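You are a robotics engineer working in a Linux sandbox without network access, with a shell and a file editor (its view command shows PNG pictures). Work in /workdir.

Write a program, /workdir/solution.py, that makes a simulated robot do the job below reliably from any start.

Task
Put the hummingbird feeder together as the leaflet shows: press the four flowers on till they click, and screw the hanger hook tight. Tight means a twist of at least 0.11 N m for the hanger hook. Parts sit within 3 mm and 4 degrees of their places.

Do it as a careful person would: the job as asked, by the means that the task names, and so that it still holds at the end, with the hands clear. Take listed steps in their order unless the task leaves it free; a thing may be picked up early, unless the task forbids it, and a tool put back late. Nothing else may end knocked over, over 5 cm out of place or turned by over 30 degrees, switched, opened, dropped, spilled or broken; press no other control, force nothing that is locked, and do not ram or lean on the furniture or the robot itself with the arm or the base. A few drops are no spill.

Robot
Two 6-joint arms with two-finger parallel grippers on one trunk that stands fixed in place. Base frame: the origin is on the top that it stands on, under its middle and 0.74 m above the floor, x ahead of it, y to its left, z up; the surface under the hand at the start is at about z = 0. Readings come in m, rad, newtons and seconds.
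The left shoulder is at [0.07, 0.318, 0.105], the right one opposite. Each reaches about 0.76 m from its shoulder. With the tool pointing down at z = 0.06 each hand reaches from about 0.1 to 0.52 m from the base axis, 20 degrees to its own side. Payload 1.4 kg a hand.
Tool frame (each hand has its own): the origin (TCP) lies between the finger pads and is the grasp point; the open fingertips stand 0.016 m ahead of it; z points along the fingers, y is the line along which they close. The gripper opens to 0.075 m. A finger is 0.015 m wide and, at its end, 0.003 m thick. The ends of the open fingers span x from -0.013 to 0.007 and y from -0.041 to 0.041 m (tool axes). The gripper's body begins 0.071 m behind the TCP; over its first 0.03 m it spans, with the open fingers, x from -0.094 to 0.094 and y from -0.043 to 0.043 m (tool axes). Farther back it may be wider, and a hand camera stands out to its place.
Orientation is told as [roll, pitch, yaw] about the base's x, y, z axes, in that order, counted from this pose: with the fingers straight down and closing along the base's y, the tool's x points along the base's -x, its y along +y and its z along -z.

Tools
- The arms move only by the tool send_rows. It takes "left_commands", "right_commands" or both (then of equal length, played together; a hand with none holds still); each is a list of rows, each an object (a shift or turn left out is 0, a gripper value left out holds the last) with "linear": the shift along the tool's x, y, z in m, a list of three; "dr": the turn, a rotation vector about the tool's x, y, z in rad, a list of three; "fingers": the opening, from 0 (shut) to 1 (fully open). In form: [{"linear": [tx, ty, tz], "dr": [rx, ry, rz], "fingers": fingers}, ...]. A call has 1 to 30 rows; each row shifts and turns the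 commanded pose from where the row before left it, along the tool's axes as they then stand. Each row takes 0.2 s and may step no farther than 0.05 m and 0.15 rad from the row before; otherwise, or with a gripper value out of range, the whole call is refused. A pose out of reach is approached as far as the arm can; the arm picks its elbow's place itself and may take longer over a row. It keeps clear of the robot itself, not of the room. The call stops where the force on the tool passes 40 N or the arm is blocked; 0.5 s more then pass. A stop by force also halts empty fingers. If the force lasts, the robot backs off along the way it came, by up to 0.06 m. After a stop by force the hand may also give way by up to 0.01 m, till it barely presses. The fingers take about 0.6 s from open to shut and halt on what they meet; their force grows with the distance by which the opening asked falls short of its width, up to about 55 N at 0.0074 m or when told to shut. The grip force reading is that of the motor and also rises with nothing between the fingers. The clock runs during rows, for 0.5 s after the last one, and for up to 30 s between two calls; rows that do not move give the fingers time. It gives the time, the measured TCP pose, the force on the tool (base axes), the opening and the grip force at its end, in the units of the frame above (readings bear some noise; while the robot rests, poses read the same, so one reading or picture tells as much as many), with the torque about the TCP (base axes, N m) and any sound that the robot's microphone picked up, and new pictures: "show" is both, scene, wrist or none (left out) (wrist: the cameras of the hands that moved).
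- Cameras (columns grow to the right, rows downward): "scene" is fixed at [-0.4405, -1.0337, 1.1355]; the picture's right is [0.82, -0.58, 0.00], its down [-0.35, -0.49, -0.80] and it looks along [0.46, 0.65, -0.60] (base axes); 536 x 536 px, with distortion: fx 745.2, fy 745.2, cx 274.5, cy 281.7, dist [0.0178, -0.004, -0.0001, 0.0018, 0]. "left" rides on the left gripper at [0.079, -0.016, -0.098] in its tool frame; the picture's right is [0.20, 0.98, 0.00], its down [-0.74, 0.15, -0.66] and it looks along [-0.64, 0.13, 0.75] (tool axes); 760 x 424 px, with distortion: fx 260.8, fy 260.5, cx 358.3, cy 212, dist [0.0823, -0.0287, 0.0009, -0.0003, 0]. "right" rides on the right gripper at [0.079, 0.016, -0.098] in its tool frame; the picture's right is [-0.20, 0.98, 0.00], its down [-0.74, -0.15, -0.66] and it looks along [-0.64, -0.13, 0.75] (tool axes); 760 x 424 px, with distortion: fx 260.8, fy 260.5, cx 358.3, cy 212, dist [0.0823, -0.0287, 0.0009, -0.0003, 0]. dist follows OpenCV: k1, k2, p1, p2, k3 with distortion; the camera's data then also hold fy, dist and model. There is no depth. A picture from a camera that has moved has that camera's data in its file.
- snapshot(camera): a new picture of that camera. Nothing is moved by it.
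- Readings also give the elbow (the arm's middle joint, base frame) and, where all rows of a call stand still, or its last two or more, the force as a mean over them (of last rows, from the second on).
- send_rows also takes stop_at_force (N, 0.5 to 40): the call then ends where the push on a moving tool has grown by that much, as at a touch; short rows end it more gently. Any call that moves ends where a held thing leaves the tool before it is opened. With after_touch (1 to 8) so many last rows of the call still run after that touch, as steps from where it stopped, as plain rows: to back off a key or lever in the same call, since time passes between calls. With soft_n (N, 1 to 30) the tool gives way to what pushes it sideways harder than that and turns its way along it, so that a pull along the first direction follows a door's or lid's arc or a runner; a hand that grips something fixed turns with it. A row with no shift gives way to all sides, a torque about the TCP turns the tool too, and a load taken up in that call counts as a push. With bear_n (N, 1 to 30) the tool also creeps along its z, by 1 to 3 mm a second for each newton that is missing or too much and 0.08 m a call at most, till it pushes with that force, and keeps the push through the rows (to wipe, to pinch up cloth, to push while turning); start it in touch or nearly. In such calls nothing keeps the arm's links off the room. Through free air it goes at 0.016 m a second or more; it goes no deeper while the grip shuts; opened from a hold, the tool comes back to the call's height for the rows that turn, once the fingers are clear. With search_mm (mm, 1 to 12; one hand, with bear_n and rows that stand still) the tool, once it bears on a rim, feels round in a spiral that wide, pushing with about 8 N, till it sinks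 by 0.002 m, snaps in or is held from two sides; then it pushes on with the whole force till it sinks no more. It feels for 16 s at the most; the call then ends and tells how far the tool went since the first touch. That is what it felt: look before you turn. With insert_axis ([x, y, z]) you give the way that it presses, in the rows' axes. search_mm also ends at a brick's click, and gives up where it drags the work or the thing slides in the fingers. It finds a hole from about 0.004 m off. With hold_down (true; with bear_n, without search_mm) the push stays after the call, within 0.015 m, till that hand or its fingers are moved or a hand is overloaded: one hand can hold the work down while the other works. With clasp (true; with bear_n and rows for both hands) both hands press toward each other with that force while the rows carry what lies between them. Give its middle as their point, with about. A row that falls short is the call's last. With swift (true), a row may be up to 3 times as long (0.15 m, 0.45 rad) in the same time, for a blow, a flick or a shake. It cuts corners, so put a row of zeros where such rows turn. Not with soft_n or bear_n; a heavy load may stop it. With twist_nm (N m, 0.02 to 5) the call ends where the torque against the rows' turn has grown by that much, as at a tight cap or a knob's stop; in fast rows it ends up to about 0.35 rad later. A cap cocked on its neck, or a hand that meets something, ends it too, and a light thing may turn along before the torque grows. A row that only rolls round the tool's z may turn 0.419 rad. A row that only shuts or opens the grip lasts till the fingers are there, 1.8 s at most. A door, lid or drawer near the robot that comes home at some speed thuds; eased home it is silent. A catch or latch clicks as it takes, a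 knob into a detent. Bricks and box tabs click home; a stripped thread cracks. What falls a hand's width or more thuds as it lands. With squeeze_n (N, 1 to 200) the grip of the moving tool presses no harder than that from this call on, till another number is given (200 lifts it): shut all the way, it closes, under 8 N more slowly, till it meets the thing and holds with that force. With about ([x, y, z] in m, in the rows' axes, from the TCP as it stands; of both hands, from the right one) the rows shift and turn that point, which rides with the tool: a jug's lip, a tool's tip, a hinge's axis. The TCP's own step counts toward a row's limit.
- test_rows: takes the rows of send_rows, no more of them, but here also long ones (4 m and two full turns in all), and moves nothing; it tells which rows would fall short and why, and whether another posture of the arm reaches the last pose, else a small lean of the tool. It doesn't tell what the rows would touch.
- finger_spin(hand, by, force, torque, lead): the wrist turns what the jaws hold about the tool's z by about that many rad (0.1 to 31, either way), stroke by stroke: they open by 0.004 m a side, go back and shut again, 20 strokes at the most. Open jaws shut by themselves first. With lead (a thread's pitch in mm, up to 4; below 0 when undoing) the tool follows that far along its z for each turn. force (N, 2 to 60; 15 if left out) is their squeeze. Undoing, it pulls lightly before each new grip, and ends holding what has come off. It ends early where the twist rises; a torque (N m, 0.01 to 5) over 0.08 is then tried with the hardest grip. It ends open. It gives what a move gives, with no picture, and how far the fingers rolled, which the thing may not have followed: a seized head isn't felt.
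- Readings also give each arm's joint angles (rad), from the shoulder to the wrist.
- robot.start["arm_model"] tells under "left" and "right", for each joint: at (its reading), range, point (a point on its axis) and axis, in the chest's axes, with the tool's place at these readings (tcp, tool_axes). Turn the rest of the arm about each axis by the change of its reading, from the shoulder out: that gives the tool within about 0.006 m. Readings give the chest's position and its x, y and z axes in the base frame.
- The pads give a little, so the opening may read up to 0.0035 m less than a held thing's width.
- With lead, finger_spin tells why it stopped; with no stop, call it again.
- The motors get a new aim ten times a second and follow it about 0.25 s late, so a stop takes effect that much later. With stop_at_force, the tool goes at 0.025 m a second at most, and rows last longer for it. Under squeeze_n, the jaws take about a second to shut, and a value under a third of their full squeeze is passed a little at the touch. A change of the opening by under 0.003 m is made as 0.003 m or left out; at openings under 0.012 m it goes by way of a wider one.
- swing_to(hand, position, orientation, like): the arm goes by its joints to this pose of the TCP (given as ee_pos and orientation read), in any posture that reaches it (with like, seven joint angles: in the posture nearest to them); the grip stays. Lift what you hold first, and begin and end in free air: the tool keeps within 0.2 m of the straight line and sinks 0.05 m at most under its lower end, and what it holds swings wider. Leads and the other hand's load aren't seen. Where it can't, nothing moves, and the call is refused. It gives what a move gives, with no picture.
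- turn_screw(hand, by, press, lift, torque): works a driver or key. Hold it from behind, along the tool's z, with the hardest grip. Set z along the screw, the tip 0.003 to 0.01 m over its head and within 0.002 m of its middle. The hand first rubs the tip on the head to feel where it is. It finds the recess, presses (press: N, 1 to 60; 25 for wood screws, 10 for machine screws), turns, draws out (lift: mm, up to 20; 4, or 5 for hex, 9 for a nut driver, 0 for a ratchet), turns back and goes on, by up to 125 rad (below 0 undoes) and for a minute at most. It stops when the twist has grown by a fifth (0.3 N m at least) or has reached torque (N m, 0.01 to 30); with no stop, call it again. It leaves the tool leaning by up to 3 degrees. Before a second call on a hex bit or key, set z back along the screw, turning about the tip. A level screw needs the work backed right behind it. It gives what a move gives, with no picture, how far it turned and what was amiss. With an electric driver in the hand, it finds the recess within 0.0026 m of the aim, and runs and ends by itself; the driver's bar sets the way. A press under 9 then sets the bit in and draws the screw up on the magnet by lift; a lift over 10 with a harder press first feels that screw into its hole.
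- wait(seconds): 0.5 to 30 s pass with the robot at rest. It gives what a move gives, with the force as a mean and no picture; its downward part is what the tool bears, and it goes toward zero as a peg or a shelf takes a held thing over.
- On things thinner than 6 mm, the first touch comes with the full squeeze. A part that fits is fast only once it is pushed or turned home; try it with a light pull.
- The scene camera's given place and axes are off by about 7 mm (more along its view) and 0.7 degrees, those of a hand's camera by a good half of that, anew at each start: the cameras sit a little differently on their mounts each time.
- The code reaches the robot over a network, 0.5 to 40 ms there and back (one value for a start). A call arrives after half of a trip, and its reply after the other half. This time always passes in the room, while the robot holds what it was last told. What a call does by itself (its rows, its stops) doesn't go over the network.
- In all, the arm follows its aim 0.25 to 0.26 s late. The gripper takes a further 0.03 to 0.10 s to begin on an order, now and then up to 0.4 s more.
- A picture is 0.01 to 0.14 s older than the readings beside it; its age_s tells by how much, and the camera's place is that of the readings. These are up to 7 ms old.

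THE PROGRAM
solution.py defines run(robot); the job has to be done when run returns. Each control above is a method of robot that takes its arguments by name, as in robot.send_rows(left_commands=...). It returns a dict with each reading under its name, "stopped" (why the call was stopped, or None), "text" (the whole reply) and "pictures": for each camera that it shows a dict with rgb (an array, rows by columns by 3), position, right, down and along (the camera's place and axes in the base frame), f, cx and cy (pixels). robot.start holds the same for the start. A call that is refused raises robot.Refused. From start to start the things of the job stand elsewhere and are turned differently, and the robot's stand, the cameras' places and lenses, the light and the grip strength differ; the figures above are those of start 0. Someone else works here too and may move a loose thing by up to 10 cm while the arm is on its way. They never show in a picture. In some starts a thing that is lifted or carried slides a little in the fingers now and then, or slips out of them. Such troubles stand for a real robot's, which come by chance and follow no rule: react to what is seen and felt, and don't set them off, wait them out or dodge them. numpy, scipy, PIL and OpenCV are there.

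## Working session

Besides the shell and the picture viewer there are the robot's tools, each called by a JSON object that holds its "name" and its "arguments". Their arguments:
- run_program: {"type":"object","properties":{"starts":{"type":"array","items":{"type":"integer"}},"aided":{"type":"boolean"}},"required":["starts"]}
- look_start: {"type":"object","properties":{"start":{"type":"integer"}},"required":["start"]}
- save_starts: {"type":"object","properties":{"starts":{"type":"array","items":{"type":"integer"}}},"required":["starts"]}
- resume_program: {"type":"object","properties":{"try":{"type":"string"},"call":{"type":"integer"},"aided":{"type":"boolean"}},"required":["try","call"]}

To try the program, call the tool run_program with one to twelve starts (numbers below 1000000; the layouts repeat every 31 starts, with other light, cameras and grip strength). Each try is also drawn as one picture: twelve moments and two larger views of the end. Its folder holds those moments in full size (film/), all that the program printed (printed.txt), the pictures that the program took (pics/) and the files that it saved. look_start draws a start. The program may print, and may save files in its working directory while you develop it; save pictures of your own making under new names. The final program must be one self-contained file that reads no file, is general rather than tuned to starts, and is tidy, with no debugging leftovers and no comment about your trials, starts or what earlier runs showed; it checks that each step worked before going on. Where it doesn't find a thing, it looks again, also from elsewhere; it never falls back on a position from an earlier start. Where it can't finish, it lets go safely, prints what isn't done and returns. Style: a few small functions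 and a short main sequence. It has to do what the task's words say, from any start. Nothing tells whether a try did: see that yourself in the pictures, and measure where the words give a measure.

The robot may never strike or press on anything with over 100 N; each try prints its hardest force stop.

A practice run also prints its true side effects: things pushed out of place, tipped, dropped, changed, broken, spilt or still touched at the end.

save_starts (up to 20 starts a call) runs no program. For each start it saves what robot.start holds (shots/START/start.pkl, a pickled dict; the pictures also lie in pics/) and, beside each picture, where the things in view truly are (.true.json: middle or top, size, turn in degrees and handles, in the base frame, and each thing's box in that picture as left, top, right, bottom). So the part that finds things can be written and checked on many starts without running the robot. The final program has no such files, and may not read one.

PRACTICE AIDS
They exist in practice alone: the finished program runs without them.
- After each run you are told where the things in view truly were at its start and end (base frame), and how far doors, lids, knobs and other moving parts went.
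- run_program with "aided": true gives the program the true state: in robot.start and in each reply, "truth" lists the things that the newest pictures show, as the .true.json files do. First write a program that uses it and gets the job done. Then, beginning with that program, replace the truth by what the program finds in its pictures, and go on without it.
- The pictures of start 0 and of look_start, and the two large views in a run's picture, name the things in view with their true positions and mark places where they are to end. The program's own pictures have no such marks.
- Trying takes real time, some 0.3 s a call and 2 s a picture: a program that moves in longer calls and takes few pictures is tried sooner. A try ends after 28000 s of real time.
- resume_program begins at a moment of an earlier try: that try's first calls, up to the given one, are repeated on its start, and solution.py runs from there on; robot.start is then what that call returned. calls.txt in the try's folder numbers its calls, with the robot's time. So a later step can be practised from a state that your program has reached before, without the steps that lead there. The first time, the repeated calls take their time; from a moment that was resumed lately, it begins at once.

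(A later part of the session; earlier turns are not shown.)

```bash
cd /workdir; cat src/a_geo.py src/b_shape.py src/c_view.py
```

```text
from contextlib import suppress
from copy import copy
from dataclasses import dataclass, replace
from functools import cached_property, lru_cache
from itertools import chain, product

import cv2
import numpy as np
from scipy.linalg import block_diag
from scipy.spatial.transform import Rotation

norm, inv, rad = np.linalg.norm, np.linalg.inv, np.radians
UP = np.array([0., 0., 1.])
DOWN = np.diag([-1., 1., -1.])


# ---------------------------------------------------------------- poses (4 x 4 matrices)

def rot(vector):
    return cv2.Rodrigues(np.array(vector, float))[0]


def rotvec(matrix):
    return Rotation.from_matrix(matrix).as_rotvec()


def pose(place=(0, 0, 0), axes=np.eye(3)):
    result = np.eye(4)
    result[:3, :3], result[:3, 3] = axes, place
    return result


def moved(start, step):
    """The pose shifted by step[:3] and turned about its own origin by step[3:]."""
    return pose(start[:3, 3] + step[:3], rot(step[3:]) @ start[:3, :3])


def gap(start, end):
    """The step that takes one pose to the other."""
    return np.r_[end[:3, 3] - start[:3, 3], rotvec(end[:3, :3] @ start[:3, :3].T)]


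def apart(one, other):
    """How much two poses differ, with a turn counted at a lever of 0.1 m."""
    return norm(gap(one, other) * np.repeat([1, .1], 3))


def raised(start, height):
    return pose(height * UP) @ start


def spun(angle):
    return pose(axes=rot(angle * UP))


def turned(start, angle, about):
    """The pose turned about the upright through a place."""
    return pose(about) @ spun(angle) @ pose(-about) @ start


def apply(frame, points):
    """Points given in a frame, or in each of several frames, as seen from outside it."""
    return points @ frame[..., :3, :3].swapaxes(-1, -2) + (frame[:, None] if frame.ndim > 2 else frame)[..., :3, 3]


def from_bar(points, start, end):
    """How far points lie from the straight bar between two places."""
    way, bar = points - start, np.subtract(end, start)
    return norm(way - np.clip((way * bar).sum(-1) / (bar * bar).sum(-1), 0, 1)[..., None] * bar, axis=-1)


def heading(angle):
    return np.array([np.cos(angle), np.sin(angle), 0])


def bearing(vector):
    return np.arctan2(vector[1], vector[0])


def wrap(angle, period=2 * np.pi):
    return (angle + period / 2) % period - period / 2


# ---------------------------------------------------------------- shapes (given in mm, as convex pieces)

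def lathe(*profile, at=(0, 0), corners=32):
    turns = np.arange(corners) * 2 * np.pi / corners
    return np.concatenate([np.c_[at[0] + r * np.cos(turns), at[1] + r * np.sin(turns), np.full(corners, z)]
                           for r, z in profile]) / 1000


def band(inner, outer, low, high):
    cuts = lathe((inner, low), (outer, low), (inner, high), (outer, high), corners=64).reshape(4, -1, 3)
    return [np.r_[cuts[:, k - 1], cuts[:, k]] for k in range(64)]


def box(xs, ys, zs):
    return np.array([[x, y, z] for x in xs for y in ys for z in zs]) / 1000


def around(piece, count):
    return [piece @ rot(2 * np.pi * k / count * UP).T for k in range(count)]


def wire(radius, path):
    ball = lathe((.7 * radius, -.7 * radius), (radius, 0), (.7 * radius, .7 * radius), corners=8)
    return [np.r_[ball + a, ball + b] for a, b in zip(path, path[1:])]


def lifted(pieces, height):
    return [piece + height * UP for piece in pieces]


def jaws(opening):
    """Both fingers, from cuts along the tool's z: front edge, outer face, back edge, inner face."""
    cuts = [np.array([[front, 0, z], [front, outer, z], [back, inner, z]]) / 1000 + [0, opening / 2, 0]
            for z, front, outer, back, inner in FINGER]
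    return [np.r_[a, b] * [1, side, 1] for a, b in zip(cuts, cuts[1:]) for side in (1, -1)]


@lru_cache
def hand(opening, side):
    """Points all over the left (1) or right (-1) hand: fingers, palm, camera and wrist."""
    blocks = [box(np.linspace(-100, 7, 6), np.linspace(-75, 75, 7), (-67, -95)),
              box((50, 80, 105), side * np.array([-40, -16, 10]), (-85, -115)),
              box((-85, -44, 0), (-40, 0, 40), (-130, -180))]
    return np.concatenate(jaws(opening) + blocks)


@dataclass
class Grip:
    tips: float         # the height of the fingertips
    width: float
    gape: float         # the gap of the open fingers
    toll: float = 0


@dataclass(eq=False)
class Shape:
    name: str
    layers: list            # (colour or None, pieces); each layer hides those after it
    holes: list = ()        # rims of dark holes
    turns: tuple = (0,)     # turns about its axis, in degrees, from which a fit is started
    radius: float = 0
    vague: float = .003     # the share by which its size may seem to differ
    least: int = 25         # the fewest points of its outline that tell it from other things
    sign: tuple = ()        # to search by: colour, its contrast, inner and outer radius, heights
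    grip: Grip = None
    seat: tuple = ()        # its height on the feeder, and the height at which it may first touch

    @property
    def pieces(self):
        return [piece for _, pieces in self.layers for piece in pieces]


FINGER = [(16, 6.4, 2.5, -5.4, .1), (12, 6.3, 3.5, -9, 0), (2, 6.3, 5.2, -18.1, .15), (-11, 6.5, 7.4, -29.8, .9),
          (-25, 6.6, 13, -42.5, 1.7), (-40, 6.6, 19.3, -56.1, 2.7), (-71, 6.6, 32, -84, 4.6)]
PALM = box((7, -90), (-80, 80), (-45, -90))
LEDGE, RIM, BRIM, FLAT, HUB, PEG, TIP, CROWN = .018, .04, .0353, .0109, .0285, .0182, .096, .117
BANDS = band(93, 98, 0, 10.5) + band(68.2, 72, 0, 10.3)
LID = [lathe((72, 0), (72, 8.7), (69.5, 10.9), corners=64), lathe((16, 10), (16, 27.5), (15, 28.5))]
LID += around(lathe((5, 10), (5, 18.2), at=(47.6, 0), corners=12), 4)
PORTS = around(lathe((1.75, 18.2), at=(47.6, 0), corners=12), 4)
ROD = [lathe((4.7, 2.3), (4.7, 88.7)), lathe((2.8, 85), (2.8, 95), (2, 96))]
LOOP = [(.0133 * np.cos(a), 0, .1018 + .0133 * np.sin(a)) for a in np.linspace(-.8, 3.73, 10)]

DISH = Shape('nectar dish', [('yellow', ROD),
                             ('pale', [lathe((62, 0), (67, 15), corners=64),
                                       lathe((72.5, 14.4), (72.5, 18), corners=64),
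                                       lathe((67.3, 18), (67.3, 40), corners=64)])],
             radius=.0725, sign=('yellow', .2, 0, .005, (.02, .045, .07)), grip=Grip(.065, .0095, .04))
RING = Shape('perch ring', [('red', BANDS + around(box((70, 94), (-3, 3), (2.4, 8.3)), 8))], turns=range(0, 45, 9),
             radius=.098, sign=('red', .33, .068, .098, (.006,)), grip=Grip(.002, .0045, .021), seat=(LEDGE, RIM))
COVER = Shape('feeder cover', [('red', LID)], [lathe((5.7, 28.5), corners=12)] + PORTS, turns=range(0, 90, 10),
              radius=.072, sign=('red', .33, 0, .072, (.008,)), grip=Grip(.0135, .0325, .052), seat=(BRIM, TIP))
FLOWER = Shape('feeder flower', [('yellow', [lathe((8.85, 0), (8.85, 12))]
                                  + around(lathe((6.55, 14.8), (6.55, 15.8), at=(9.4, 0)), 5))],
               [lathe((1.7, 11.5), corners=12)], turns=range(0, 72, 18),
               radius=.015, vague=.008, sign=('yellow', .33, 0, .015, (.012,)), grip=Grip(.004, .028, .05),
               seat=(BRIM + FLAT, BRIM + PEG))
MOAT = Shape('ant moat', [('green', [lathe((24.6, 0), (25.5, 23), corners=48), lathe((9.5, 20), (9.5, 25.5))])],
             [lathe((5.7, 25.5), corners=12)],
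             radius=.0255, vague=.015, sign=('green', .33, 0, .026, (.013,)), grip=Grip(.007, .05, .075), seat=(BRIM + HUB, TIP))
HOOK = Shape('hanger hook', [('yellow', [lathe((7.8, 0), (7.8, 15)), lathe((8, 11.5), (12.4, 13), (12.4, 26), (2, 30.5))]
                              + wire(1.75, [(0, 0, .025), (0, 0, .0845)] + LOOP))], turns=range(0, 360, 30),
             radius=.016, least=90, sign=('yellow', .2, 0, .013, (.014,)), grip=Grip(.003, .003, .024), seat=(TIP - .002, TIP))
STANDING = replace(HOOK, sign=('yellow', .2, 0, .012, (.012, .024)), grip=Grip(.079, .003, .045))


def ports(fitted):
    """The rims of the cover's ports that have no flower yet; fitted holds each part's shape and pose on the dish."""
    rims = [apply(seat, port) for shape, seat in fitted if shape is COVER for port in PORTS]
    flowers = [seat[:2, 3] for shape, seat in fitted if shape is FLOWER]
    return [rim for rim in rims if all(norm(rim[0, :2] - at) > .02 for at in flowers)]


def assembly(fitted):
    """The feeder's shape with these parts on the dish."""
    def placed(kind):
        return [apply(seat, piece) for shape, seat in fitted if shape is kind for piece in shape.pieces]

    covered = bool(placed(COVER))
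    floor = max([0] + [piece[:, 2].max() for piece in placed(COVER) + placed(MOAT)])
    rod = [np.maximum(piece, (-1, -1, floor)) for piece in ROD if piece[:, 2].max() > floor]
    layers = [(None, placed(STANDING)[2:]), ('yellow', placed(STANDING)[:2] or rod), ('green', placed(MOAT)),
              ('yellow', placed(FLOWER)), ('red', placed(COVER) + lifted(BANDS, LEDGE) if covered else placed(RING))]
    return Shape('feeder', [layer for layer in layers if layer[1]], ports(fitted), sorted(range(-40, 50, 10), key=abs),
                 radius=RING.radius, sign=('red', .3, 0 if covered else .068, .098, (.028,)), grip=DISH.grip)


# ---------------------------------------------------------------- pictures

SWELL = .5      # pixels by which blur may move an outline


@dataclass
class Fit:
    frame: np.ndarray           # the pose in the camera's frame
    share: float                # how much of the outline lies on edges
    information: np.ndarray     # what the picture alone tells of the pose
    pull: np.ndarray            # how hard it pulls the pose away from the guess


def sample(image, pixels):
    """Values at pixel places given as rows x columns x 2; NaN outside the picture."""
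    return cv2.remap(image, pixels.astype(np.float32), None, cv2.INTER_LINEAR,
                     borderMode=cv2.BORDER_CONSTANT, borderValue=(np.nan,) * 4)


def grown(mask, pixels):
    return cv2.dilate(mask, np.ones((2 * pixels + 1,) * 2, np.uint8))


class Picture:
    """A hand camera's picture, to which shapes can be fitted."""

    def __init__(self, data):
        self.data, self.lens = data, data['dist']
        self.focus, self.centre = np.array([data['f'], data['fy']]), np.array([data['cx'], data['cy']])

    @property
    @lru_cache(2)
    def maps(self):
        """The smoothed picture, and how much each pixel has of each part's colour."""
        rgb = cv2.GaussianBlur(self.data['rgb'].astype(np.float32), (0, 0), .7)
        log = np.log(cv2.GaussianBlur(rgb, (0, 0), .7) + 12)
        red, blue = log[..., 0] - log[..., 1], log[..., 2] - log[..., 1]
        return dict(rgb=rgb, red=np.minimum(red + .8 * blue, .45), green=np.minimum(-2 * red, .2),
                    yellow=np.minimum(-blue, .8), pale=np.minimum(2 * (blue - red), 0), dark=-log[..., 0])

    def project(self, points):
        """Pixels of points given in the camera's frame."""
        flat = points[..., :2] / np.maximum(points[..., 2:], 1e-3)
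        x, y = flat[..., 0], flat[..., 1]
        r2 = np.minimum(x * x + y * y, 3)
        k1, k2, p1, p2 = self.lens[:4]
        skew = np.stack([2 * p1 * x * y + p2 * (r2 + 2 * x * x), p1 * (r2 + 2 * y * y) + 2 * p2 * x * y], -1)
        return (flat * (1 + k1 * r2 + k2 * r2 * r2)[..., None] + skew) * self.focus + self.centre

    def paint(self, pieces, frame):
        """The mask of convex pieces that stand at a pose in the camera's frame, and their edges."""
        mask, edges, first = np.zeros(self.data['rgb'].shape[:2], np.uint8), [np.zeros((0, 2), int)], 0
        points = apply(frame, np.concatenate(pieces))
        pixels = self.project(points).astype(np.float32)
        for piece in pieces:
            ahead = first + np.flatnonzero(points[first:first + len(piece), 2] > .01)
            first += len(piece)
            if len(ahead) > 2:
                hull = ahead[cv2.convexHull(pixels[ahead], returnPoints=False)[:, 0]]
                cv2.fillConvexPoly(mask, np.round(pixels[hull] * 16).astype(np.int32), 1, 8, 4)
                edges.append(np.array([hull, hull[np.arange(1 - len(hull), 1)]]).T)
        return mask.astype(np.float32), np.concatenate(edges), pixels

    def outline(self, pieces, frame, hidden):
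        """Points along the visible outline of the pieces, their pixels and outward normals, and the mask."""
        mask, edges, pixels = self.paint(pieces, frame)
        along = pixels[edges[:, 1]] - pixels[edges[:, 0]]
        length = np.clip(norm(along, axis=1), 1e-6, 500).astype(float)
        ends = np.r_[0, np.cumsum(length)]
        at = np.arange(1, ends[-1] - .1, 2 + ends[-1] / 5000)
        k = np.searchsorted(ends, at) - 1
        share = ((at - ends[k]) / length[k])[:, None]
        corners = np.concatenate(pieces)
        points = corners[edges[k, 0]] * (1 - share) + corners[edges[k, 1]] * share
        pixels, normals = self.project(apply(frame, points)), along[k, ::-1] * [1, -1] / length[k, None]
        if not len(k):
            return points, pixels, normals, mask
        outside = sample(mask + hidden, pixels[:, None] + np.array([[1.7], [3]]) * normals[:, None])
        seen = (outside < .5).all(1) & (sample(hidden, pixels[:, None])[:, 0] < .5)
        self.dev = edges[k][seen], share[seen]  # DEV
        return points[seen], pixels[seen], normals[seen], mask

    def edges(self, colour, pixels, normals, reach):
        """How far along each normal the colour ends; NaN where it does not end within reach."""
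        steps = np.arange(-reach - 1.5, reach + 1.6, .5)
        lines = pixels[:, None] + steps[:, None] * normals[:, None]
        beside = normals[:, None, ::-1] * [1, -1]
        level = sum(sample(self.maps[colour], lines + side * beside) for side in (-1, 0, 1)) / 3
        fall = np.maximum(np.nan_to_num(level[:, :-4] - level[:, 4:]), 0)
        found = fall.max(1) > .06
        fall = np.sqrt(fall) * np.exp(-(steps[2:-2] / max(reach, 4)) ** 2 / 3)
        if reach <= 2:
            rgb = np.nan_to_num(sum(sample(self.maps['rgb'], lines + side * beside) for side in (-1, 0, 1)))
            level = (rgb * (rgb[:, :1] - rgb[:, -1:])).sum(2)
            fall = fall * (level[:, :-4] - level[:, 4:])
        k = fall[:, 1:-1].argmax(1) + 1
        before, peak, after = (fall[np.arange(len(k)), k + i] for i in (-1, 0, 1))
        fine = np.clip((before - after) / np.minimum(before - 2 * peak + after, -1e-9), -2, 2) / 4
        return np.where(found, steps[2:-2][k] + fine, np.nan)

    def spot(self, rim, reach):
        """The shift in pixels that brings a hole's rim onto a dark spot; NaN if there is none."""
        steps = np.linspace(-reach, reach, 21)
        shifts = np.stack(np.meshgrid(steps, steps), -1).reshape(-1, 1, 2)
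        spokes = rim - rim.mean(0)
        margin = spokes * (.2 + 1 / norm(spokes, axis=1, keepdims=True))
        inner, outer = (sample(self.maps['dark'], rim + shifts + side * margin) for side in (-1, 1))
        score = np.nan_to_num((inner - outer).mean(1) + (inner.min(1) - outer.max(1)))
        return shifts[score.argmax(), 0] if score.max() > .15 else np.full(2, np.nan)

    def match(self, shape, frame, hidden, reach):
        """How far the picture's features lie from a shape's, and how a step of its pose moves them.

        The slope's last two columns are for blur, which swells the outline, and for an error in size.
        """
        rows = [np.zeros((0, 9))]
        for hole in shape.holes:
            rim = self.project(apply(frame, hole))
            if (sample(hidden, rim[None]) < .5).all() and np.ptp(rim, axis=0).max() > 3:
                middle = [hole.mean(0)] * 2
                found = np.c_[middle, np.eye(2), self.spot(rim, reach), self.project(apply(frame, middle)), [0, 0]]
                rows.append(np.tile(found, (8, 1)))
        for colour, pieces in shape.layers:
            points, pixels, normals, mask = self.outline(pieces, frame, hidden)
            hidden = hidden + grown(mask, 2)
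            if colour and len(points):
                off = self.edges(colour, pixels, normals, reach)
                rows.append(np.c_[points, normals, off, pixels, np.ones(len(off))])
        rows = np.concatenate(rows)
        self.dev_rows = rows  # DEV
        arms = rows[:, :3] @ frame[:3, :3].T
        nudged = self.project((arms + frame[:3, 3])[:, None] + 1e-5 * np.eye(3))
        slope = ((nudged - rows[:, None, 6:8]) * rows[:, None, 3:5]).sum(2) / 1e-5
        return rows[:, 5], np.c_[slope, np.cross(arms, slope), rows[:, 8], (arms * slope).sum(1)]

    def fit(self, shape, guess, doubt, hidden, reaches, start=None):
        """Fit a shape's pose in the camera's frame; doubt is the covariance of the guess."""
        frame = guess if start is None else start
        prior = block_diag(inv(doubt), SWELL ** -2, shape.vague ** -2)
        for reach in reaches:
            off, slope = self.match(shape, frame, hidden, reach)
            total, found = len(off), np.isfinite(off)
            if found.sum() < 12:
                return Fit(guess, 0, np.zeros((6, 6)), np.zeros(6))
            off, slope, step, drift = off[found], slope[found], np.zeros(8), np.r_[gap(guess, frame), 0, 0]
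            for scale in reach * np.array([1, .6, .4, .3, .25, .25]):
                weight = 1 / (1 + ((off - slope @ step) / scale) ** 2) / (scale ** 2 * (2 + total / 40))
                told = slope.T @ (weight[:, None] * slope)
                step = np.linalg.solve(told + prior, slope.T @ (weight * off) - prior @ drift)
            frame = moved(frame, step[:6])
        self.dev_swell = step[6]  # DEV
        share = (np.abs(off - slope @ step) < 1).sum() / max(total, shape.least)
        told = told[:6, :6] - told[:6, 6:] @ inv((told + prior)[6:, 6:]) @ told[6:, :6]
        return Fit(frame, share, told, inv(doubt) @ gap(guess, frame))
```

```bash
cd /workdir; cat src/d_arm.py src/e_scene.py
```

```text
# ---------------------------------------------------------------- the arms

JOINTS = [0, 1, 3, 4, 5, 6]                                     # the third listed joint is fixed
PLAY = np.array([[-.006, 0, -.023, -.024, -.019, -.015],        # how far friction holds a joint back, each way
                 [.006, 0, .016, .021, .019, .015]])
LOADED = np.outer([-.085, .07], [0, 1, 0, 0, 0, 0])             # and how much more for each metre of lever
STIFFNESS = np.array([80, 80, 80, 10, 10, 10])                  # N m for each rad
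BACKLASH = np.array([.004, .0013, .001, .0022, .0022, .003])    # between a motor and its link
SAG = np.array([0, .035, .02, .035, .025, 0])                   # rad for each metre of lever
ERRORS = np.repeat([.035, .002, .006, .0015, .004], [6, 3, 3, 3, 3])   # spread: joints, base, flange
MOUNTS = dict(left=pose((.0787, -.0162, -.0974), rot((-.5995, -.488, 1.3035))),
              right=pose((.0787, .0162, -.0974), rot((-.5149, -.6325, 1.6897))))
REST = np.array([-.3, -.6, 1.7, 1.35, 1.57, 0])
MAST = [((0, 0, 0), (0, 0, .025), .065), ((.05, 0, 0), (-.18, 0, .6), .03)]     # ends, and radius with a margin
FOOT = [((0, -.072, .033), (0, .072, .033), .058), ((0, 0, .03), (.006, 0, .12), .059)]     # of each arm


class Trouble(Exception):
    """A step did not work out as it should have."""


class Stop(Trouble):
    """An arm was stopped on its way."""


class Slip(Trouble):
    """What was between the fingers has left them."""


class Arm:
    """One arm, steered by its joint angles, with a model of how its tool differs from the readings."""

    def __init__(self, robot, hand):
        self.robot, self.hand, self.side = robot, hand, 1 if hand == 'left' else -1
        model, chest = robot.start['arm_model'][hand], np.array(robot.start['chest position'])
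        self.zero, self.limits, axes, points = (
            np.array(model[key])[JOINTS] for key in ('at', 'range', 'axis', 'point'))
        self.axes, self.points = axes / norm(axes, axis=1, keepdims=True), points + chest
        self.twists = np.zeros((6, 4, 4))
        self.twists[:, :3, :3] = np.cross(np.eye(3), self.axes[:, None])
        self.twists[:, :3, 3] = np.cross(self.points, self.axes)
        self.end = pose(model['tcp'] + chest, rot(rotvec(np.transpose(model['tool_axes']))))
        self.base = self.points[0] * [1, 1, 0]
        self.errors, self.bias, self.mount, self.aim = np.zeros(len(ERRORS)), 0 * PLAY, MOUNTS[hand], None
        self.load, self.held = None, None       # the part in the fingers, and its pose in the tool's frame
        self.hold, self.source = None, None     # the grip on that part, and the tool's pose where it was taken
        self.clicks, self.barred = 0, []        # the clicks heard, and the postures to keep away from
        self.camera = Picture(robot.start['pictures'][hand])
        self.read(robot.start)

    def links(self, joints):
        """The tool's pose as the motors tell it, and each joint's axis and place; for one posture or many."""
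        angles = (joints - self.zero)[..., None, None]
        frames = np.eye(4) + np.sin(angles) * self.twists + (1 - np.cos(angles)) * (self.twists @ self.twists)
        for k in range(1, 6):
            frames[..., k, :, :] = frames[..., k - 1, :, :] @ frames[..., k, :, :]
        axes, points = ((frames[..., :3, :3] @ x[..., None])[..., 0] for x in (self.axes, self.points))
        return frames[..., 5, :, :] @ self.end, axes, points + frames[..., :3, 3]

    def chain(self, joints):
        """The tool's pose as the motors tell it, and its Jacobian."""
        tool, axes, points = self.links(joints)
        return tool, np.concatenate([np.cross(axes, tool[..., None, :3, 3] - points), axes], -1).swapaxes(-1, -2)

    def wrist(self, joints):
        """Points all over the wrist and the forearm's end, at each of some postures."""
        points = self.links(joints)[2]
        points[:, 2] += .7 * (points[:, 3] - points[:, 2])
        return (points[:, 2:, None] + lathe((0, -42), (30, -30), (42, 0), corners=6)).reshape(len(joints), -1, 3)

    def cramp(self, joints, points):
        """By how much points of the tool come too near the robot itself, at each of some postures."""
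        tools, _, places = self.links(joints)
        bars = [(base + a, base + b, radius) for base in (self.base, self.base * [1, -1, 1]) for a, b, radius in FOOT]
        points, bars = apply(tools, points), [*bars, *MAST, (places[:, 1:2], places[:, 2:3], .054)]
        return np.max([np.maximum(radius - from_bar(points, a, b).min(1), 0) for a, b, radius in bars], 0)

    def model(self, joints, lead=0, change=0):
        """The tool's true pose, with the aim ahead of the joints by lead, and its Jacobian."""
        slope, errors = self.chain(joints)[1], self.errors + change
        bent = joints + errors[:6] - SAG * slope[..., 2, :] - BACKLASH * np.clip(lead / .008, -1, 1)
        return moved(np.eye(4), errors[6:12]) @ self.chain(bent)[0] @ moved(np.eye(4), errors[12:]), slope

    @staticmethod
    def invert(forward, goal, joints, count=6):
        """The joint angles for a pose, or for its place alone by the first three; NaN if there are none."""
        for _ in range(20):
            frame, slope = forward(joints)
            turn = np.cross(frame[..., :3, :3], goal[..., :3, :3], axis=-2).sum(-1) / 2
            miss = np.concatenate([goal[..., :3, 3] - frame[..., :3, 3], turn], -1)[..., :count, None]
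            if abs(miss).max() < 2e-5:
                break
            slope = slope[..., :count, :] * (np.arange(6) < count)
            across = slope.swapaxes(-1, -2)
            step = np.linalg.solve(across @ slope + 1e-6 * np.eye(6), across @ miss)[..., 0]
            joints = joints + step / np.maximum(1, 2 * abs(step).max(-1, keepdims=True))
        error = abs(frame - goal)[..., 0 if count == 6 else 3:].max((-1, -2))
        return np.where(error[..., None] < 1e-3, joints, np.nan)

    def reach(self, goals):
        """The joint angles that bring the tool to these poses; NaN where it is out of reach."""
        way = goals[..., :3, 3] - self.base
        guess = np.zeros(way.shape[:-1] + (6,)) + [0, .4, 1.4, 1.2, np.pi / 2, 0]
        guess[..., 0] = -self.side * np.arctan2(way[..., 1], way[..., 0])
        joints = self.invert(self.model, goals, guess)
        free = self.margin(joints) > .04
        for posture in self.barred:
            free &= ~(norm(joints - posture, axis=-1) < .3)
        return np.where(free[..., None], joints, np.nan)

    def bulk(self, opening=.075):
        """Points all over the hand and its load, in the tool's frame."""
        return np.concatenate([hand(opening, self.side), *self.cargo()])

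    def play(self, joints):
        return PLAY + self.bias + LOADED * max(abs(self.chain(joints)[1][2, 1]), .15)

    def margin(self, joints):
        return (np.ptp(self.limits, axis=1) / 2 - abs(joints - self.limits.mean(1))).min(-1)

    @property
    def tool(self):
        return self.model(self.joints, self.aim - self.joints)[0]

    def read(self, reply):
        self.reply, self.opening = reply, reply[self.hand + '_grip_width']
        self.clicks += 'snap' in reply.get('text', '')
        axes = Rotation.from_euler('xyz', reply[self.hand + '_orientation']).as_matrix() @ DOWN
        joints = np.array(reply[self.hand + '_joint angles'])[JOINTS]
        finer = self.invert(self.chain, pose(reply[self.hand + '_ee_pos'], axes), joints)
        self.joints = finer if abs(finer - joints).max() < .02 else joints
        if self.aim is None:
            self.aim = self.joints

    def relax(self):
        """Put the aim where the joints are, so that it is known again."""
        self.aim = self.joints
        with suppress(self.robot.Refused):
            self.read(self.robot.swing_to(hand=self.hand, position=self.reply[self.hand + '_ee_pos'],
                                          orientation=self.reply[self.hand + '_orientation']))

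    def rows(self, postures):
        frames = self.chain(np.array(postures))[0]
        steps = [gap(np.eye(4), inv(a) @ b) for a, b in zip(frames, frames[1:])]
        return [dict(linear=step[:3].tolist(), dr=step[3:].tolist()) for step in steps]

    def test(self, path):
        return self.robot.test_rows(**{self.hand + '_commands': self.rows([self.aim, *path])})['text']

    def allows(self, joints):
        """Whether the arm can take a posture without meeting the robot; if not, it is barred from plans."""
        free = '7 (row' not in self.test(np.linspace(self.aim, joints, 8)[1:])
        if not free:
            self.barred.append(joints)
            print('   barred', joints.round(2))  # DEV
        return free

    def call(self, rows):
        for first in range(0, len(rows), 30):
            self.read(self.robot.send_rows(**{self.hand + '_commands': rows[first:first + 30]}))
            if self.reply['stopped'] or 'out of reach' in self.reply['text']:
                reason = self.reply['stopped'] or 'out of reach'
                print([line for line in self.reply['text'].split('\n') if 'out of' in line])  # DEV
                if 'would meet' in self.reply['text']:
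                    self.barred.append(self.aim)
                self.relax()
                raise (Slip if 'left the tool' in reason else Stop)(f'the {self.hand} arm was stopped: {reason}')

    def send(self, aims, opening=None, rest=1):
        """Lead the joints through these aims."""
        rows = []
        for aim in np.clip(aims, self.limits[:, 0] + .002, self.limits[:, 1] - .002):
            for count in range(2, 200):
                steps = self.rows(np.linspace(self.aim, aim, count))
                if all(norm(step['linear']) < .049 and norm(step['dr']) < .149 for step in steps):
                    break
            rows, self.aim = rows + steps, aim
        if opening is not None:
            rows[0]['fingers'] = min(1., opening / .075)
        self.call(rows + [{}] * rest)

    def follow(self, path, pace=1., **options):
        """Ease the joints along a path, with the aim so far ahead as friction holds them back."""
        path = np.array([self.joints, *path])
        if np.isnan(path).any():
            raise Trouble(f'the {self.hand} arm cannot reach that far')
        steps = np.diff(path, axis=0)
        motion = (self.chain(path[1:])[1] @ steps[..., None])[..., 0]
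        effort = np.max([norm(motion[:, :3], axis=1) / .04, norm(motion[:, 3:], axis=1) / .13,
                         abs(steps).max(1) / .13], 0)
        marks = np.r_[0, np.cumsum(effort + 1e-6)]
        shares = (1 - np.cos(np.linspace(0, np.pi, int(1.5 * marks[-1] / pace) + 3))) / 2
        path = np.transpose([np.interp(shares * marks[-1], marks, angles) for angles in path.T])
        lead, aims = self.aim - self.joints, []
        for last, joints in zip(path, path[1:]):
            lead = np.clip(lead + 12 * (joints - last), *self.play(joints))
            aims.append(joints + lead)
        self.send(aims, **options)
        sliding = (lead == self.play(joints)) & ((self.joints - path[0]) * [[-1], [1]] > .005)
        self.bias = np.clip(self.bias + .4 * sliding * np.clip(joints - self.joints, -.01, .01), -.015, .015)

    def line(self, goal):
        """The joints' path for a straight way of the tool to a pose; it leans where the wrist is at its end."""
        def forward(joints):
            return self.model(joints, lead)

        start, path, lead = self.tool, [self.joints], self.aim - self.joints
        way = gap(start, goal)
        count = int(max(norm(way[:3]) / .02, norm(way[3:]) / .1)) + 1
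        for share in np.arange(1, count + 1) / count:
            frame = moved(start, share * way)
            joints = self.invert(forward, frame, path[-1])
            if self.margin(joints) < .02:
                joints = self.invert(forward, frame, np.clip(joints, *(self.limits + [.02, -.02]).T), 3)
            path.append(joints)
            if np.isnan(joints).any():
                break
            lead = np.clip(lead + 12 * (joints - path[-2]), *self.play(joints))
        return path[1:]

    def move(self, goal, pace=.6, **options):
        """Take the tool straight to a pose; a stop just short of it will do."""
        try:
            self.follow(self.line(goal), pace, **options)
        except Stop:
            if apart(self.tool, goal) > .012:
                raise

    def route(self, joints, height, near, dodges):
        """A path to a posture that keeps the tool this high, and this near the arm's base if it is long.

        At either end the tool may dodge the robot, by a step toward the middle of the arm's range.
        """
        def climb(posture, dodge):
            way = self.model(posture)[0][:3, 3] - self.base
            radius, angle, top = np.hypot(*way[:2]), bearing(way), max(way[2], height)
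            wider, front = radius + np.clip(.24 - radius, 0, dodge), angle - np.clip(angle, *np.r_[-dodge, dodge] / radius)
            return [np.r_[radius, angle, way[2], posture],
                    np.r_[wider, front, way[2] + dodge / 4, posture],
                    np.r_[wider - .3 * (top - way[2]) * (radius > .4), front, top, posture],
                    np.r_[min(max(wider, .2), near), front, top, posture]]

        corners = climb(self.joints, dodges[0]) + climb(joints, dodges[1])[::-1]
        if abs(corners[0][1] - corners[-1][1]) < .45 and near > .3:
            del corners[3:5]
        stops = np.concatenate([np.linspace(a, b, 9)[1:] for a, b in zip(corners, corners[1:])])
        goals = np.array([pose(self.base + r * heading(angle) + z * UP) for r, angle, z in stops[:, :3]])
        path = stops[:, 3:]
        for _ in range(4):
            wrist = np.clip(stops[:, 4:7].sum(1) - path[:, 1:3].sum(1), -1.45, 1.45)
            path = self.invert(self.model, goals, np.c_[path[:, :3], wrist, path[:, 4:]], 3)
        return np.array([*path[self.margin(path) > .02], joints])

    def travel(self, joints, height, **options):
        """Go to a posture by the first route that keeps the hand and its load clear of the robot."""
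        points = self.bulk()
        paths = [self.route(joints, height + more, near, dodges)
                 for *dodges, more, near in product((0, .08), (0, .08), (0, .08), (.34, .22, .15))]
        paths.sort(key=lambda path: round(1000 * (self.cramp(path, points) ** 2).sum(), 2))
        path = next((path for path in paths if 'would meet' not in self.test(path[1::2])), paths[0])
        if path is not paths[0] or self.cramp(path, points).max() > .002: print('   route', [p is path for p in paths].index(True), self.cramp(path, points).max().round(3))  # DEV
        self.follow(path, **options)

    def strain(self, joints, force, point=(0, 0, 0)):
        """The aim with which a point of the tool presses straight down by this force at a posture."""
        tool, slope = self.chain(joints)
        bend = -force * (slope[2] + np.cross(slope[3:].T, tool[:3, :3] @ point)[:, 2]) / STIFFNESS
        return joints + bend + .7 * np.clip(bend, *self.play(joints))

    def grip(self, opening):
        with suppress(Stop):
            self.call([dict(fingers=min(1., opening / .075))])

    def holds(self):
        return abs(self.opening - self.hold.width) < min(.005, .7 * self.hold.width)

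    def cargo(self):
        """The pieces of the load, in the tool's frame."""
        return [apply(self.held, piece) for piece in self.load.shape.pieces] if self.load else []

    def screen(self, pieces=()):
        """The mask of what the hand and these pieces in it hide from its camera."""
        return grown(self.camera.paint([*jaws(self.opening), PALM, *pieces], inv(self.mount))[0], 3)

    def twist(self):
        """The torque of the wrist's motor, clockwise as seen from above."""
        wrench = np.r_[self.reply[self.hand + '_contact_force'], self.reply[self.hand + '_moment']]
        return self.side * wrench @ self.chain(self.joints)[1][:, 5]

    def picture(self):
        """A picture from the hand's camera, taken once the arm stands still."""
        for _ in range(4):
            before = self.joints
            self.read(self.robot.wait(seconds=.5))
            if abs(self.joints - before).max() < .0015:
                break
        return self.robot.snapshot(camera=self.hand)['pictures'][self.hand]


# ---------------------------------------------------------------- finding things

CELL = .004
GRID = np.stack(np.meshgrid(np.arange(-.2, .9, CELL), np.arange(-.9, .9, CELL), [0], indexing='ij'), -1)[:, :, 0]


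def spread(frame, shifts, turns):
    """The covariance of a pose that may be shifted along and turned about a frame's axes."""
    axes = np.kron(np.eye(2), frame[:3, :3])
    return axes @ np.diag(np.r_[shifts, turns] ** 2) @ axes.T


def on_table(shape, shift, height):
    """The covariance of the pose of a part that lies on the table."""
    if shape is HOOK:
        return spread(np.eye(4), (shift, shift, height + .003), [.1] * 3)
    return spread(np.eye(4), (shift, shift, height), [3 * height] * 3)


def on_grid(plan, points):
    return sample(plan, (points - GRID[0, 0])[..., 1::-1] / CELL)


def distance(mask):
    """How far each cell of a mask lies from the nearest cell outside it."""
    return CELL * cv2.distanceTransform(np.uint8(mask), cv2.DIST_L2, 5)


def annulus_mean(plan, inner, outer):
    """Each cell's mean over a ring round it; NaN where less than half of that ring is seen."""
    steps = np.arange(-int(outer / CELL), int(outer / CELL) + 1) * CELL
    radius = np.hypot(steps, steps[:, None])
    kernel = np.float32((radius >= inner) & (radius <= outer))
    total, seen = (cv2.filter2D(np.float32(x), -1, kernel / kernel.sum(), borderType=cv2.BORDER_CONSTANT)
                   for x in (np.nan_to_num(plan), np.isfinite(plan)))
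    return total / np.where(seen > .55, seen, np.nan)


def lying(plan, nut):
    """The hook's pose, from the place of its nut and the way in which the plan shows a thin line."""
    def ridge(angle):
        line = nut[:3, 3] + np.arange(.016, .064, CELL)[:, None] * heading(angle)
        middle, left, right = on_grid(plan, line + np.array([0, -.008, .008])[:, None, None] * heading(angle + rad(90)))
        return np.clip(np.nan_to_num(middle - np.maximum(left, right)), -.1, .1).mean()

    angle = max(rad(np.arange(0, 360, 3)), key=ridge)
    axes = np.c_[heading(angle + rad(90)), UP, heading(angle)]
    return pose(nut[:3, 3] + .013 * UP - .016 * heading(angle), axes) if ridge(angle) > .02 else None


class Sighting:
    """A shape's pose as one picture showed it; it moves along as the arm's errors are learnt."""

    def __init__(self, view, shape, fit, quality):
        self.arm, self.joints, self.lead, self.shape = view.arm, view.joints, view.lead, shape
        self.frame, self.share, self.quality, self.range = fit.frame, fit.share, quality, norm(fit.frame[:3, 3])
        axes, doubt = np.kron(np.eye(2), view.eye[:3, :3]), inv(fit.information + 30 * np.eye(6))
        self.doubt, self.rest = axes @ doubt @ axes.T, axes @ doubt @ fit.pull

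    def pose(self, change=0):
        return self.arm.model(self.joints, self.lead, change)[0] @ self.arm.mount @ self.frame

    @cached_property
    def slope(self):
        now = self.pose()
        return np.transpose([gap(now, self.pose(change)) for change in 1e-4 * np.eye(len(ERRORS))]) / 1e-4


class View(Picture):
    """A picture together with the posture of the arm that took it."""

    def __init__(self, arm, data=None):
        super().__init__(data or arm.picture())
        self.arm, self.opening, self.hidden = arm, arm.opening, arm.screen()
        self.joints, self.lead = arm.joints, arm.aim - arm.joints

    @property
    def eye(self):
        return self.arm.model(self.joints, self.lead)[0] @ self.arm.mount

    def without(self, part):
        """This view with a part hidden."""
        view = copy(self)
        view.hidden = self.hidden + self.paint(part.shape.pieces, inv(self.eye) @ part.pose)[0]
        return view

    def plan(self, image, height):
        """An image as seen from above on a level plane; NaN where it is hidden or seen too flatly."""
        eye, pixels = self.eye, np.full(GRID.shape[:2] + (2,), -9.)
        near = norm(GRID[..., :2] - eye[:2, 3], axis=2) < 2.2 * (eye[2, 3] - height)
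        points = apply(inv(eye), GRID[near] + height * UP)
        pixels[near] = np.where(points[:, 2:] > .02, self.project(points), -9)
        return sample(np.where(self.hidden, np.nan, image), pixels)

    def search(self, shape, height=.003):
        """Sightings of all that looks like this shape lying on the table."""
        colour, contrast, inner, outer, levels = shape.sign
        image = np.maximum(self.maps[colour], np.percentile(self.maps[colour][self.hidden == 0], 20))
        plans = [self.plan(image, level) for level in levels]
        score = np.nan_to_num(np.min([annulus_mean(plan, inner, outer)
                                      - annulus_mean(plan, outer + .006, 1.2 * outer + .015) for plan in plans], 0))
        peaks = (score > .25 * contrast) & (score == grown(score, int(max(outer, .015) / CELL)))
        guesses = [pose(GRID[x, y]) for x, y in np.argwhere(peaks)[np.argsort(-score[peaks])[:12]]]
        if shape is HOOK:
            guesses = [lying(plans[0], guess) for guess in guesses]
        return [self.locate(shape, guess, on_table(shape, .012, height)) for guess in guesses if guess is not None]

    def locate(self, shape, guess, doubt, turns=None):
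        """The best fit of a shape near a pose; doubt is that pose's covariance, its own turn aside."""
        eye = self.eye
        frame, axes = inv(eye) @ guess, np.kron(np.eye(2), eye[:3, :3])
        reach = np.clip(1.3 * self.focus[0] * doubt.diagonal()[:3].max() ** .5 / norm(frame[:3, 3]), 5, 30)
        doubt = axes.T @ doubt @ axes + spread(frame, (0, 0, 0), (0, 0, .3))
        fit = self.fit(shape, frame, doubt, self.hidden, np.geomspace(reach, 4, int(reach / 5) + 2))
        if fit.share > .25:
            spins = [spun(rad(angle)) for angle in turns or shape.turns]
            fits = [self.fit(shape, frame @ spin, doubt, self.hidden, (5, 3), fit.frame @ spin) for spin in spins]
            best = np.argmax([fit.share + .015 * (fit is fits[0]) for fit in fits])
            fit = self.fit(shape, frame @ spins[best], doubt, self.hidden, (3, 2, 2), fits[best].frame)
        return Sighting(self, shape, fit, fit.share * np.clip(self.contrast(shape, fit.frame), 0, 1))

    def contrast(self, shape, frame):
        """How far a shape's colour stands out from what is round it; 1 is as far as it should."""
        (colour, usual), hidden, mask = shape.sign[:2], self.hidden, 0
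        for name, pieces in shape.layers:
            hidden, mask = hidden + mask, self.paint(pieces, frame)[0]
            if name == colour:
                break
        inside, outside = (self.maps[colour][part > hidden] for part in (mask, grown(mask, 6) - grown(mask, 2)))
        return (np.percentile(inside, 35) - np.median(outside)) / usual if min(len(inside), len(outside)) > 15 else 0


def find_mount(views):
    """Where the camera sits on the hand, from the open fingers in the mean of some pictures."""
    picture = Picture({**views[0].data, 'rgb': np.mean([view.data['rgb'] for view in views], 0)})
    frame, lever = inv(MOUNTS[views[0].arm.hand]), np.eye(6)
    lever[:3, 3:] = np.cross(np.eye(3), frame[:3, 3]).T
    doubt = lever @ spread(np.eye(4), (.003, .003, .006), [.005] * 3) @ lever.T
    fingers = Shape('fingers', [('dark', jaws(views[0].opening))])
    fits = [picture.fit(fingers, frame, doubt, picture.paint([PALM], frame)[0],
                        (16, 12, 8, 5, 3, 2, 2), raised(frame, depth)) for depth in (-.007, 0, .007)]
    return inv(max(fits, key=lambda fit: fit.share).frame)


def calibrate(arms, tracks):
    """Fit the arms' errors so that the sightings in each track agree and stand level on the table."""
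    count = len(ERRORS)
    prior = np.r_[np.tile(ERRORS, len(arms)), np.ones(2 * len(tracks))] ** -2
    for _ in range(2):
        misses, slopes = [], []
        for k, track in enumerate(tracks):
            poses = [sighting.pose() for sighting in track]
            middle = np.mean(poses, 0)[:3, 3] * [1, 1, 0]
            for sighting, found in zip(track, poses):
                slope, first = np.zeros((5, len(prior))), count * arms.index(sighting.arm)
                slope[:, first:first + count] = sighting.slope[:5]
                slope[[0, 1], count * len(arms) + 2 * k + np.arange(2)] = -1
                noise = np.diag(np.repeat([.0003 + .003 * sighting.range, .004], [3, 2]) ** 2)
                white = inv(np.linalg.cholesky(sighting.doubt[:5, :5] + noise))
                miss = np.r_[found[:3, 3] - middle, np.cross(UP, found[:3, 2])[:2]]
                misses.append(white @ (miss + sighting.rest[:5]))
                slopes.append(white @ slope)
        if not misses:
            return
        misses, slopes = np.array(misses), np.array(slopes)
        drift, weight = np.r_[np.ravel([arm.errors for arm in arms]), np.zeros(2 * len(tracks))], np.ones(len(misses))
        for scale in (30, 15, 8, 5, 3, 3, 3, 3):
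            weighted = (slopes * weight[:, None, None]).reshape(-1, len(prior)).T
            step = -np.linalg.solve(weighted @ slopes.reshape(-1, len(prior)) + np.diag(prior),
                                    weighted @ misses.ravel() + prior * drift)
            weight = 1 / (1 + ((misses + slopes @ step) ** 2).sum(1) / scale ** 2)
        for arm, change in zip(arms, step[:count * len(arms)].reshape(-1, count)):
            arm.errors = arm.errors + change


def rank(sightings):
    """The sightings that are good enough, the best first."""
    return sorted((seen for seen in sightings if seen.quality > .45), key=lambda seen: -seen.quality / (seen.range + 1))


def group(sightings, within):
    """Sightings gathered by place, the best supported group first."""
    groups = []
    for sighting in rank(sightings):
        place = sighting.pose()[:2, 3]
        near = [track for middle, track in groups if norm(middle - place) < within]
        if near:
            near[0].append(sighting)
        else:
            groups.append((place, [sighting]))
    return sorted((track for _, track in groups), key=support, reverse=True)


def support(track):
    return sum(sighting.quality ** 4 for sighting in track)


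def find_clutter(views, taken):
    """Likely heights of all that is not plain table top; taken marks where the parts lie."""
    rough = []
    for view in views:
        red, green, blue = np.log(np.moveaxis(view.maps['rgb'], -1, 0) + 8)
        plans = [view.plan(image, 0) for image in (green, 3 * (red - green), 3 * (blue - green))]
        rough.append(norm([plan - annulus_mean(plan, 0, .016) for plan in plans], axis=0))
    rough = np.ma.median(np.ma.masked_invalid(rough), 0).filled(.3)
    rough = cv2.GaussianBlur(np.minimum(rough, .3), (0, 0), 1)
    taken = distance(~taken) < .022
    plain = taken | (rough < np.median(rough[~taken & (distance(~taken) < .03)]) + .05)
    labels = cv2.connectedComponents(np.uint8(distance(plain) > .02))[1]
    free = plain & (distance(~np.isin(labels, labels[taken & (labels > 0)])) < .03)
    _, labels, sizes, _ = cv2.connectedComponentsWithStats(np.uint8(distance(~free) > .012))
    large = np.float32((labels > 0) & (sizes[labels, cv2.CC_STAT_AREA] * CELL ** 2 > .01) & (GRID[..., 0] > .2))
    behind = np.nanmax([on_grid(large, share * GRID) for share in np.arange(.6, 1, .01)], 0) > .5
    free &= taken | ~behind
    return np.minimum(.02 * ~free + 2 * distance(~free), .28).astype(np.float32)
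```

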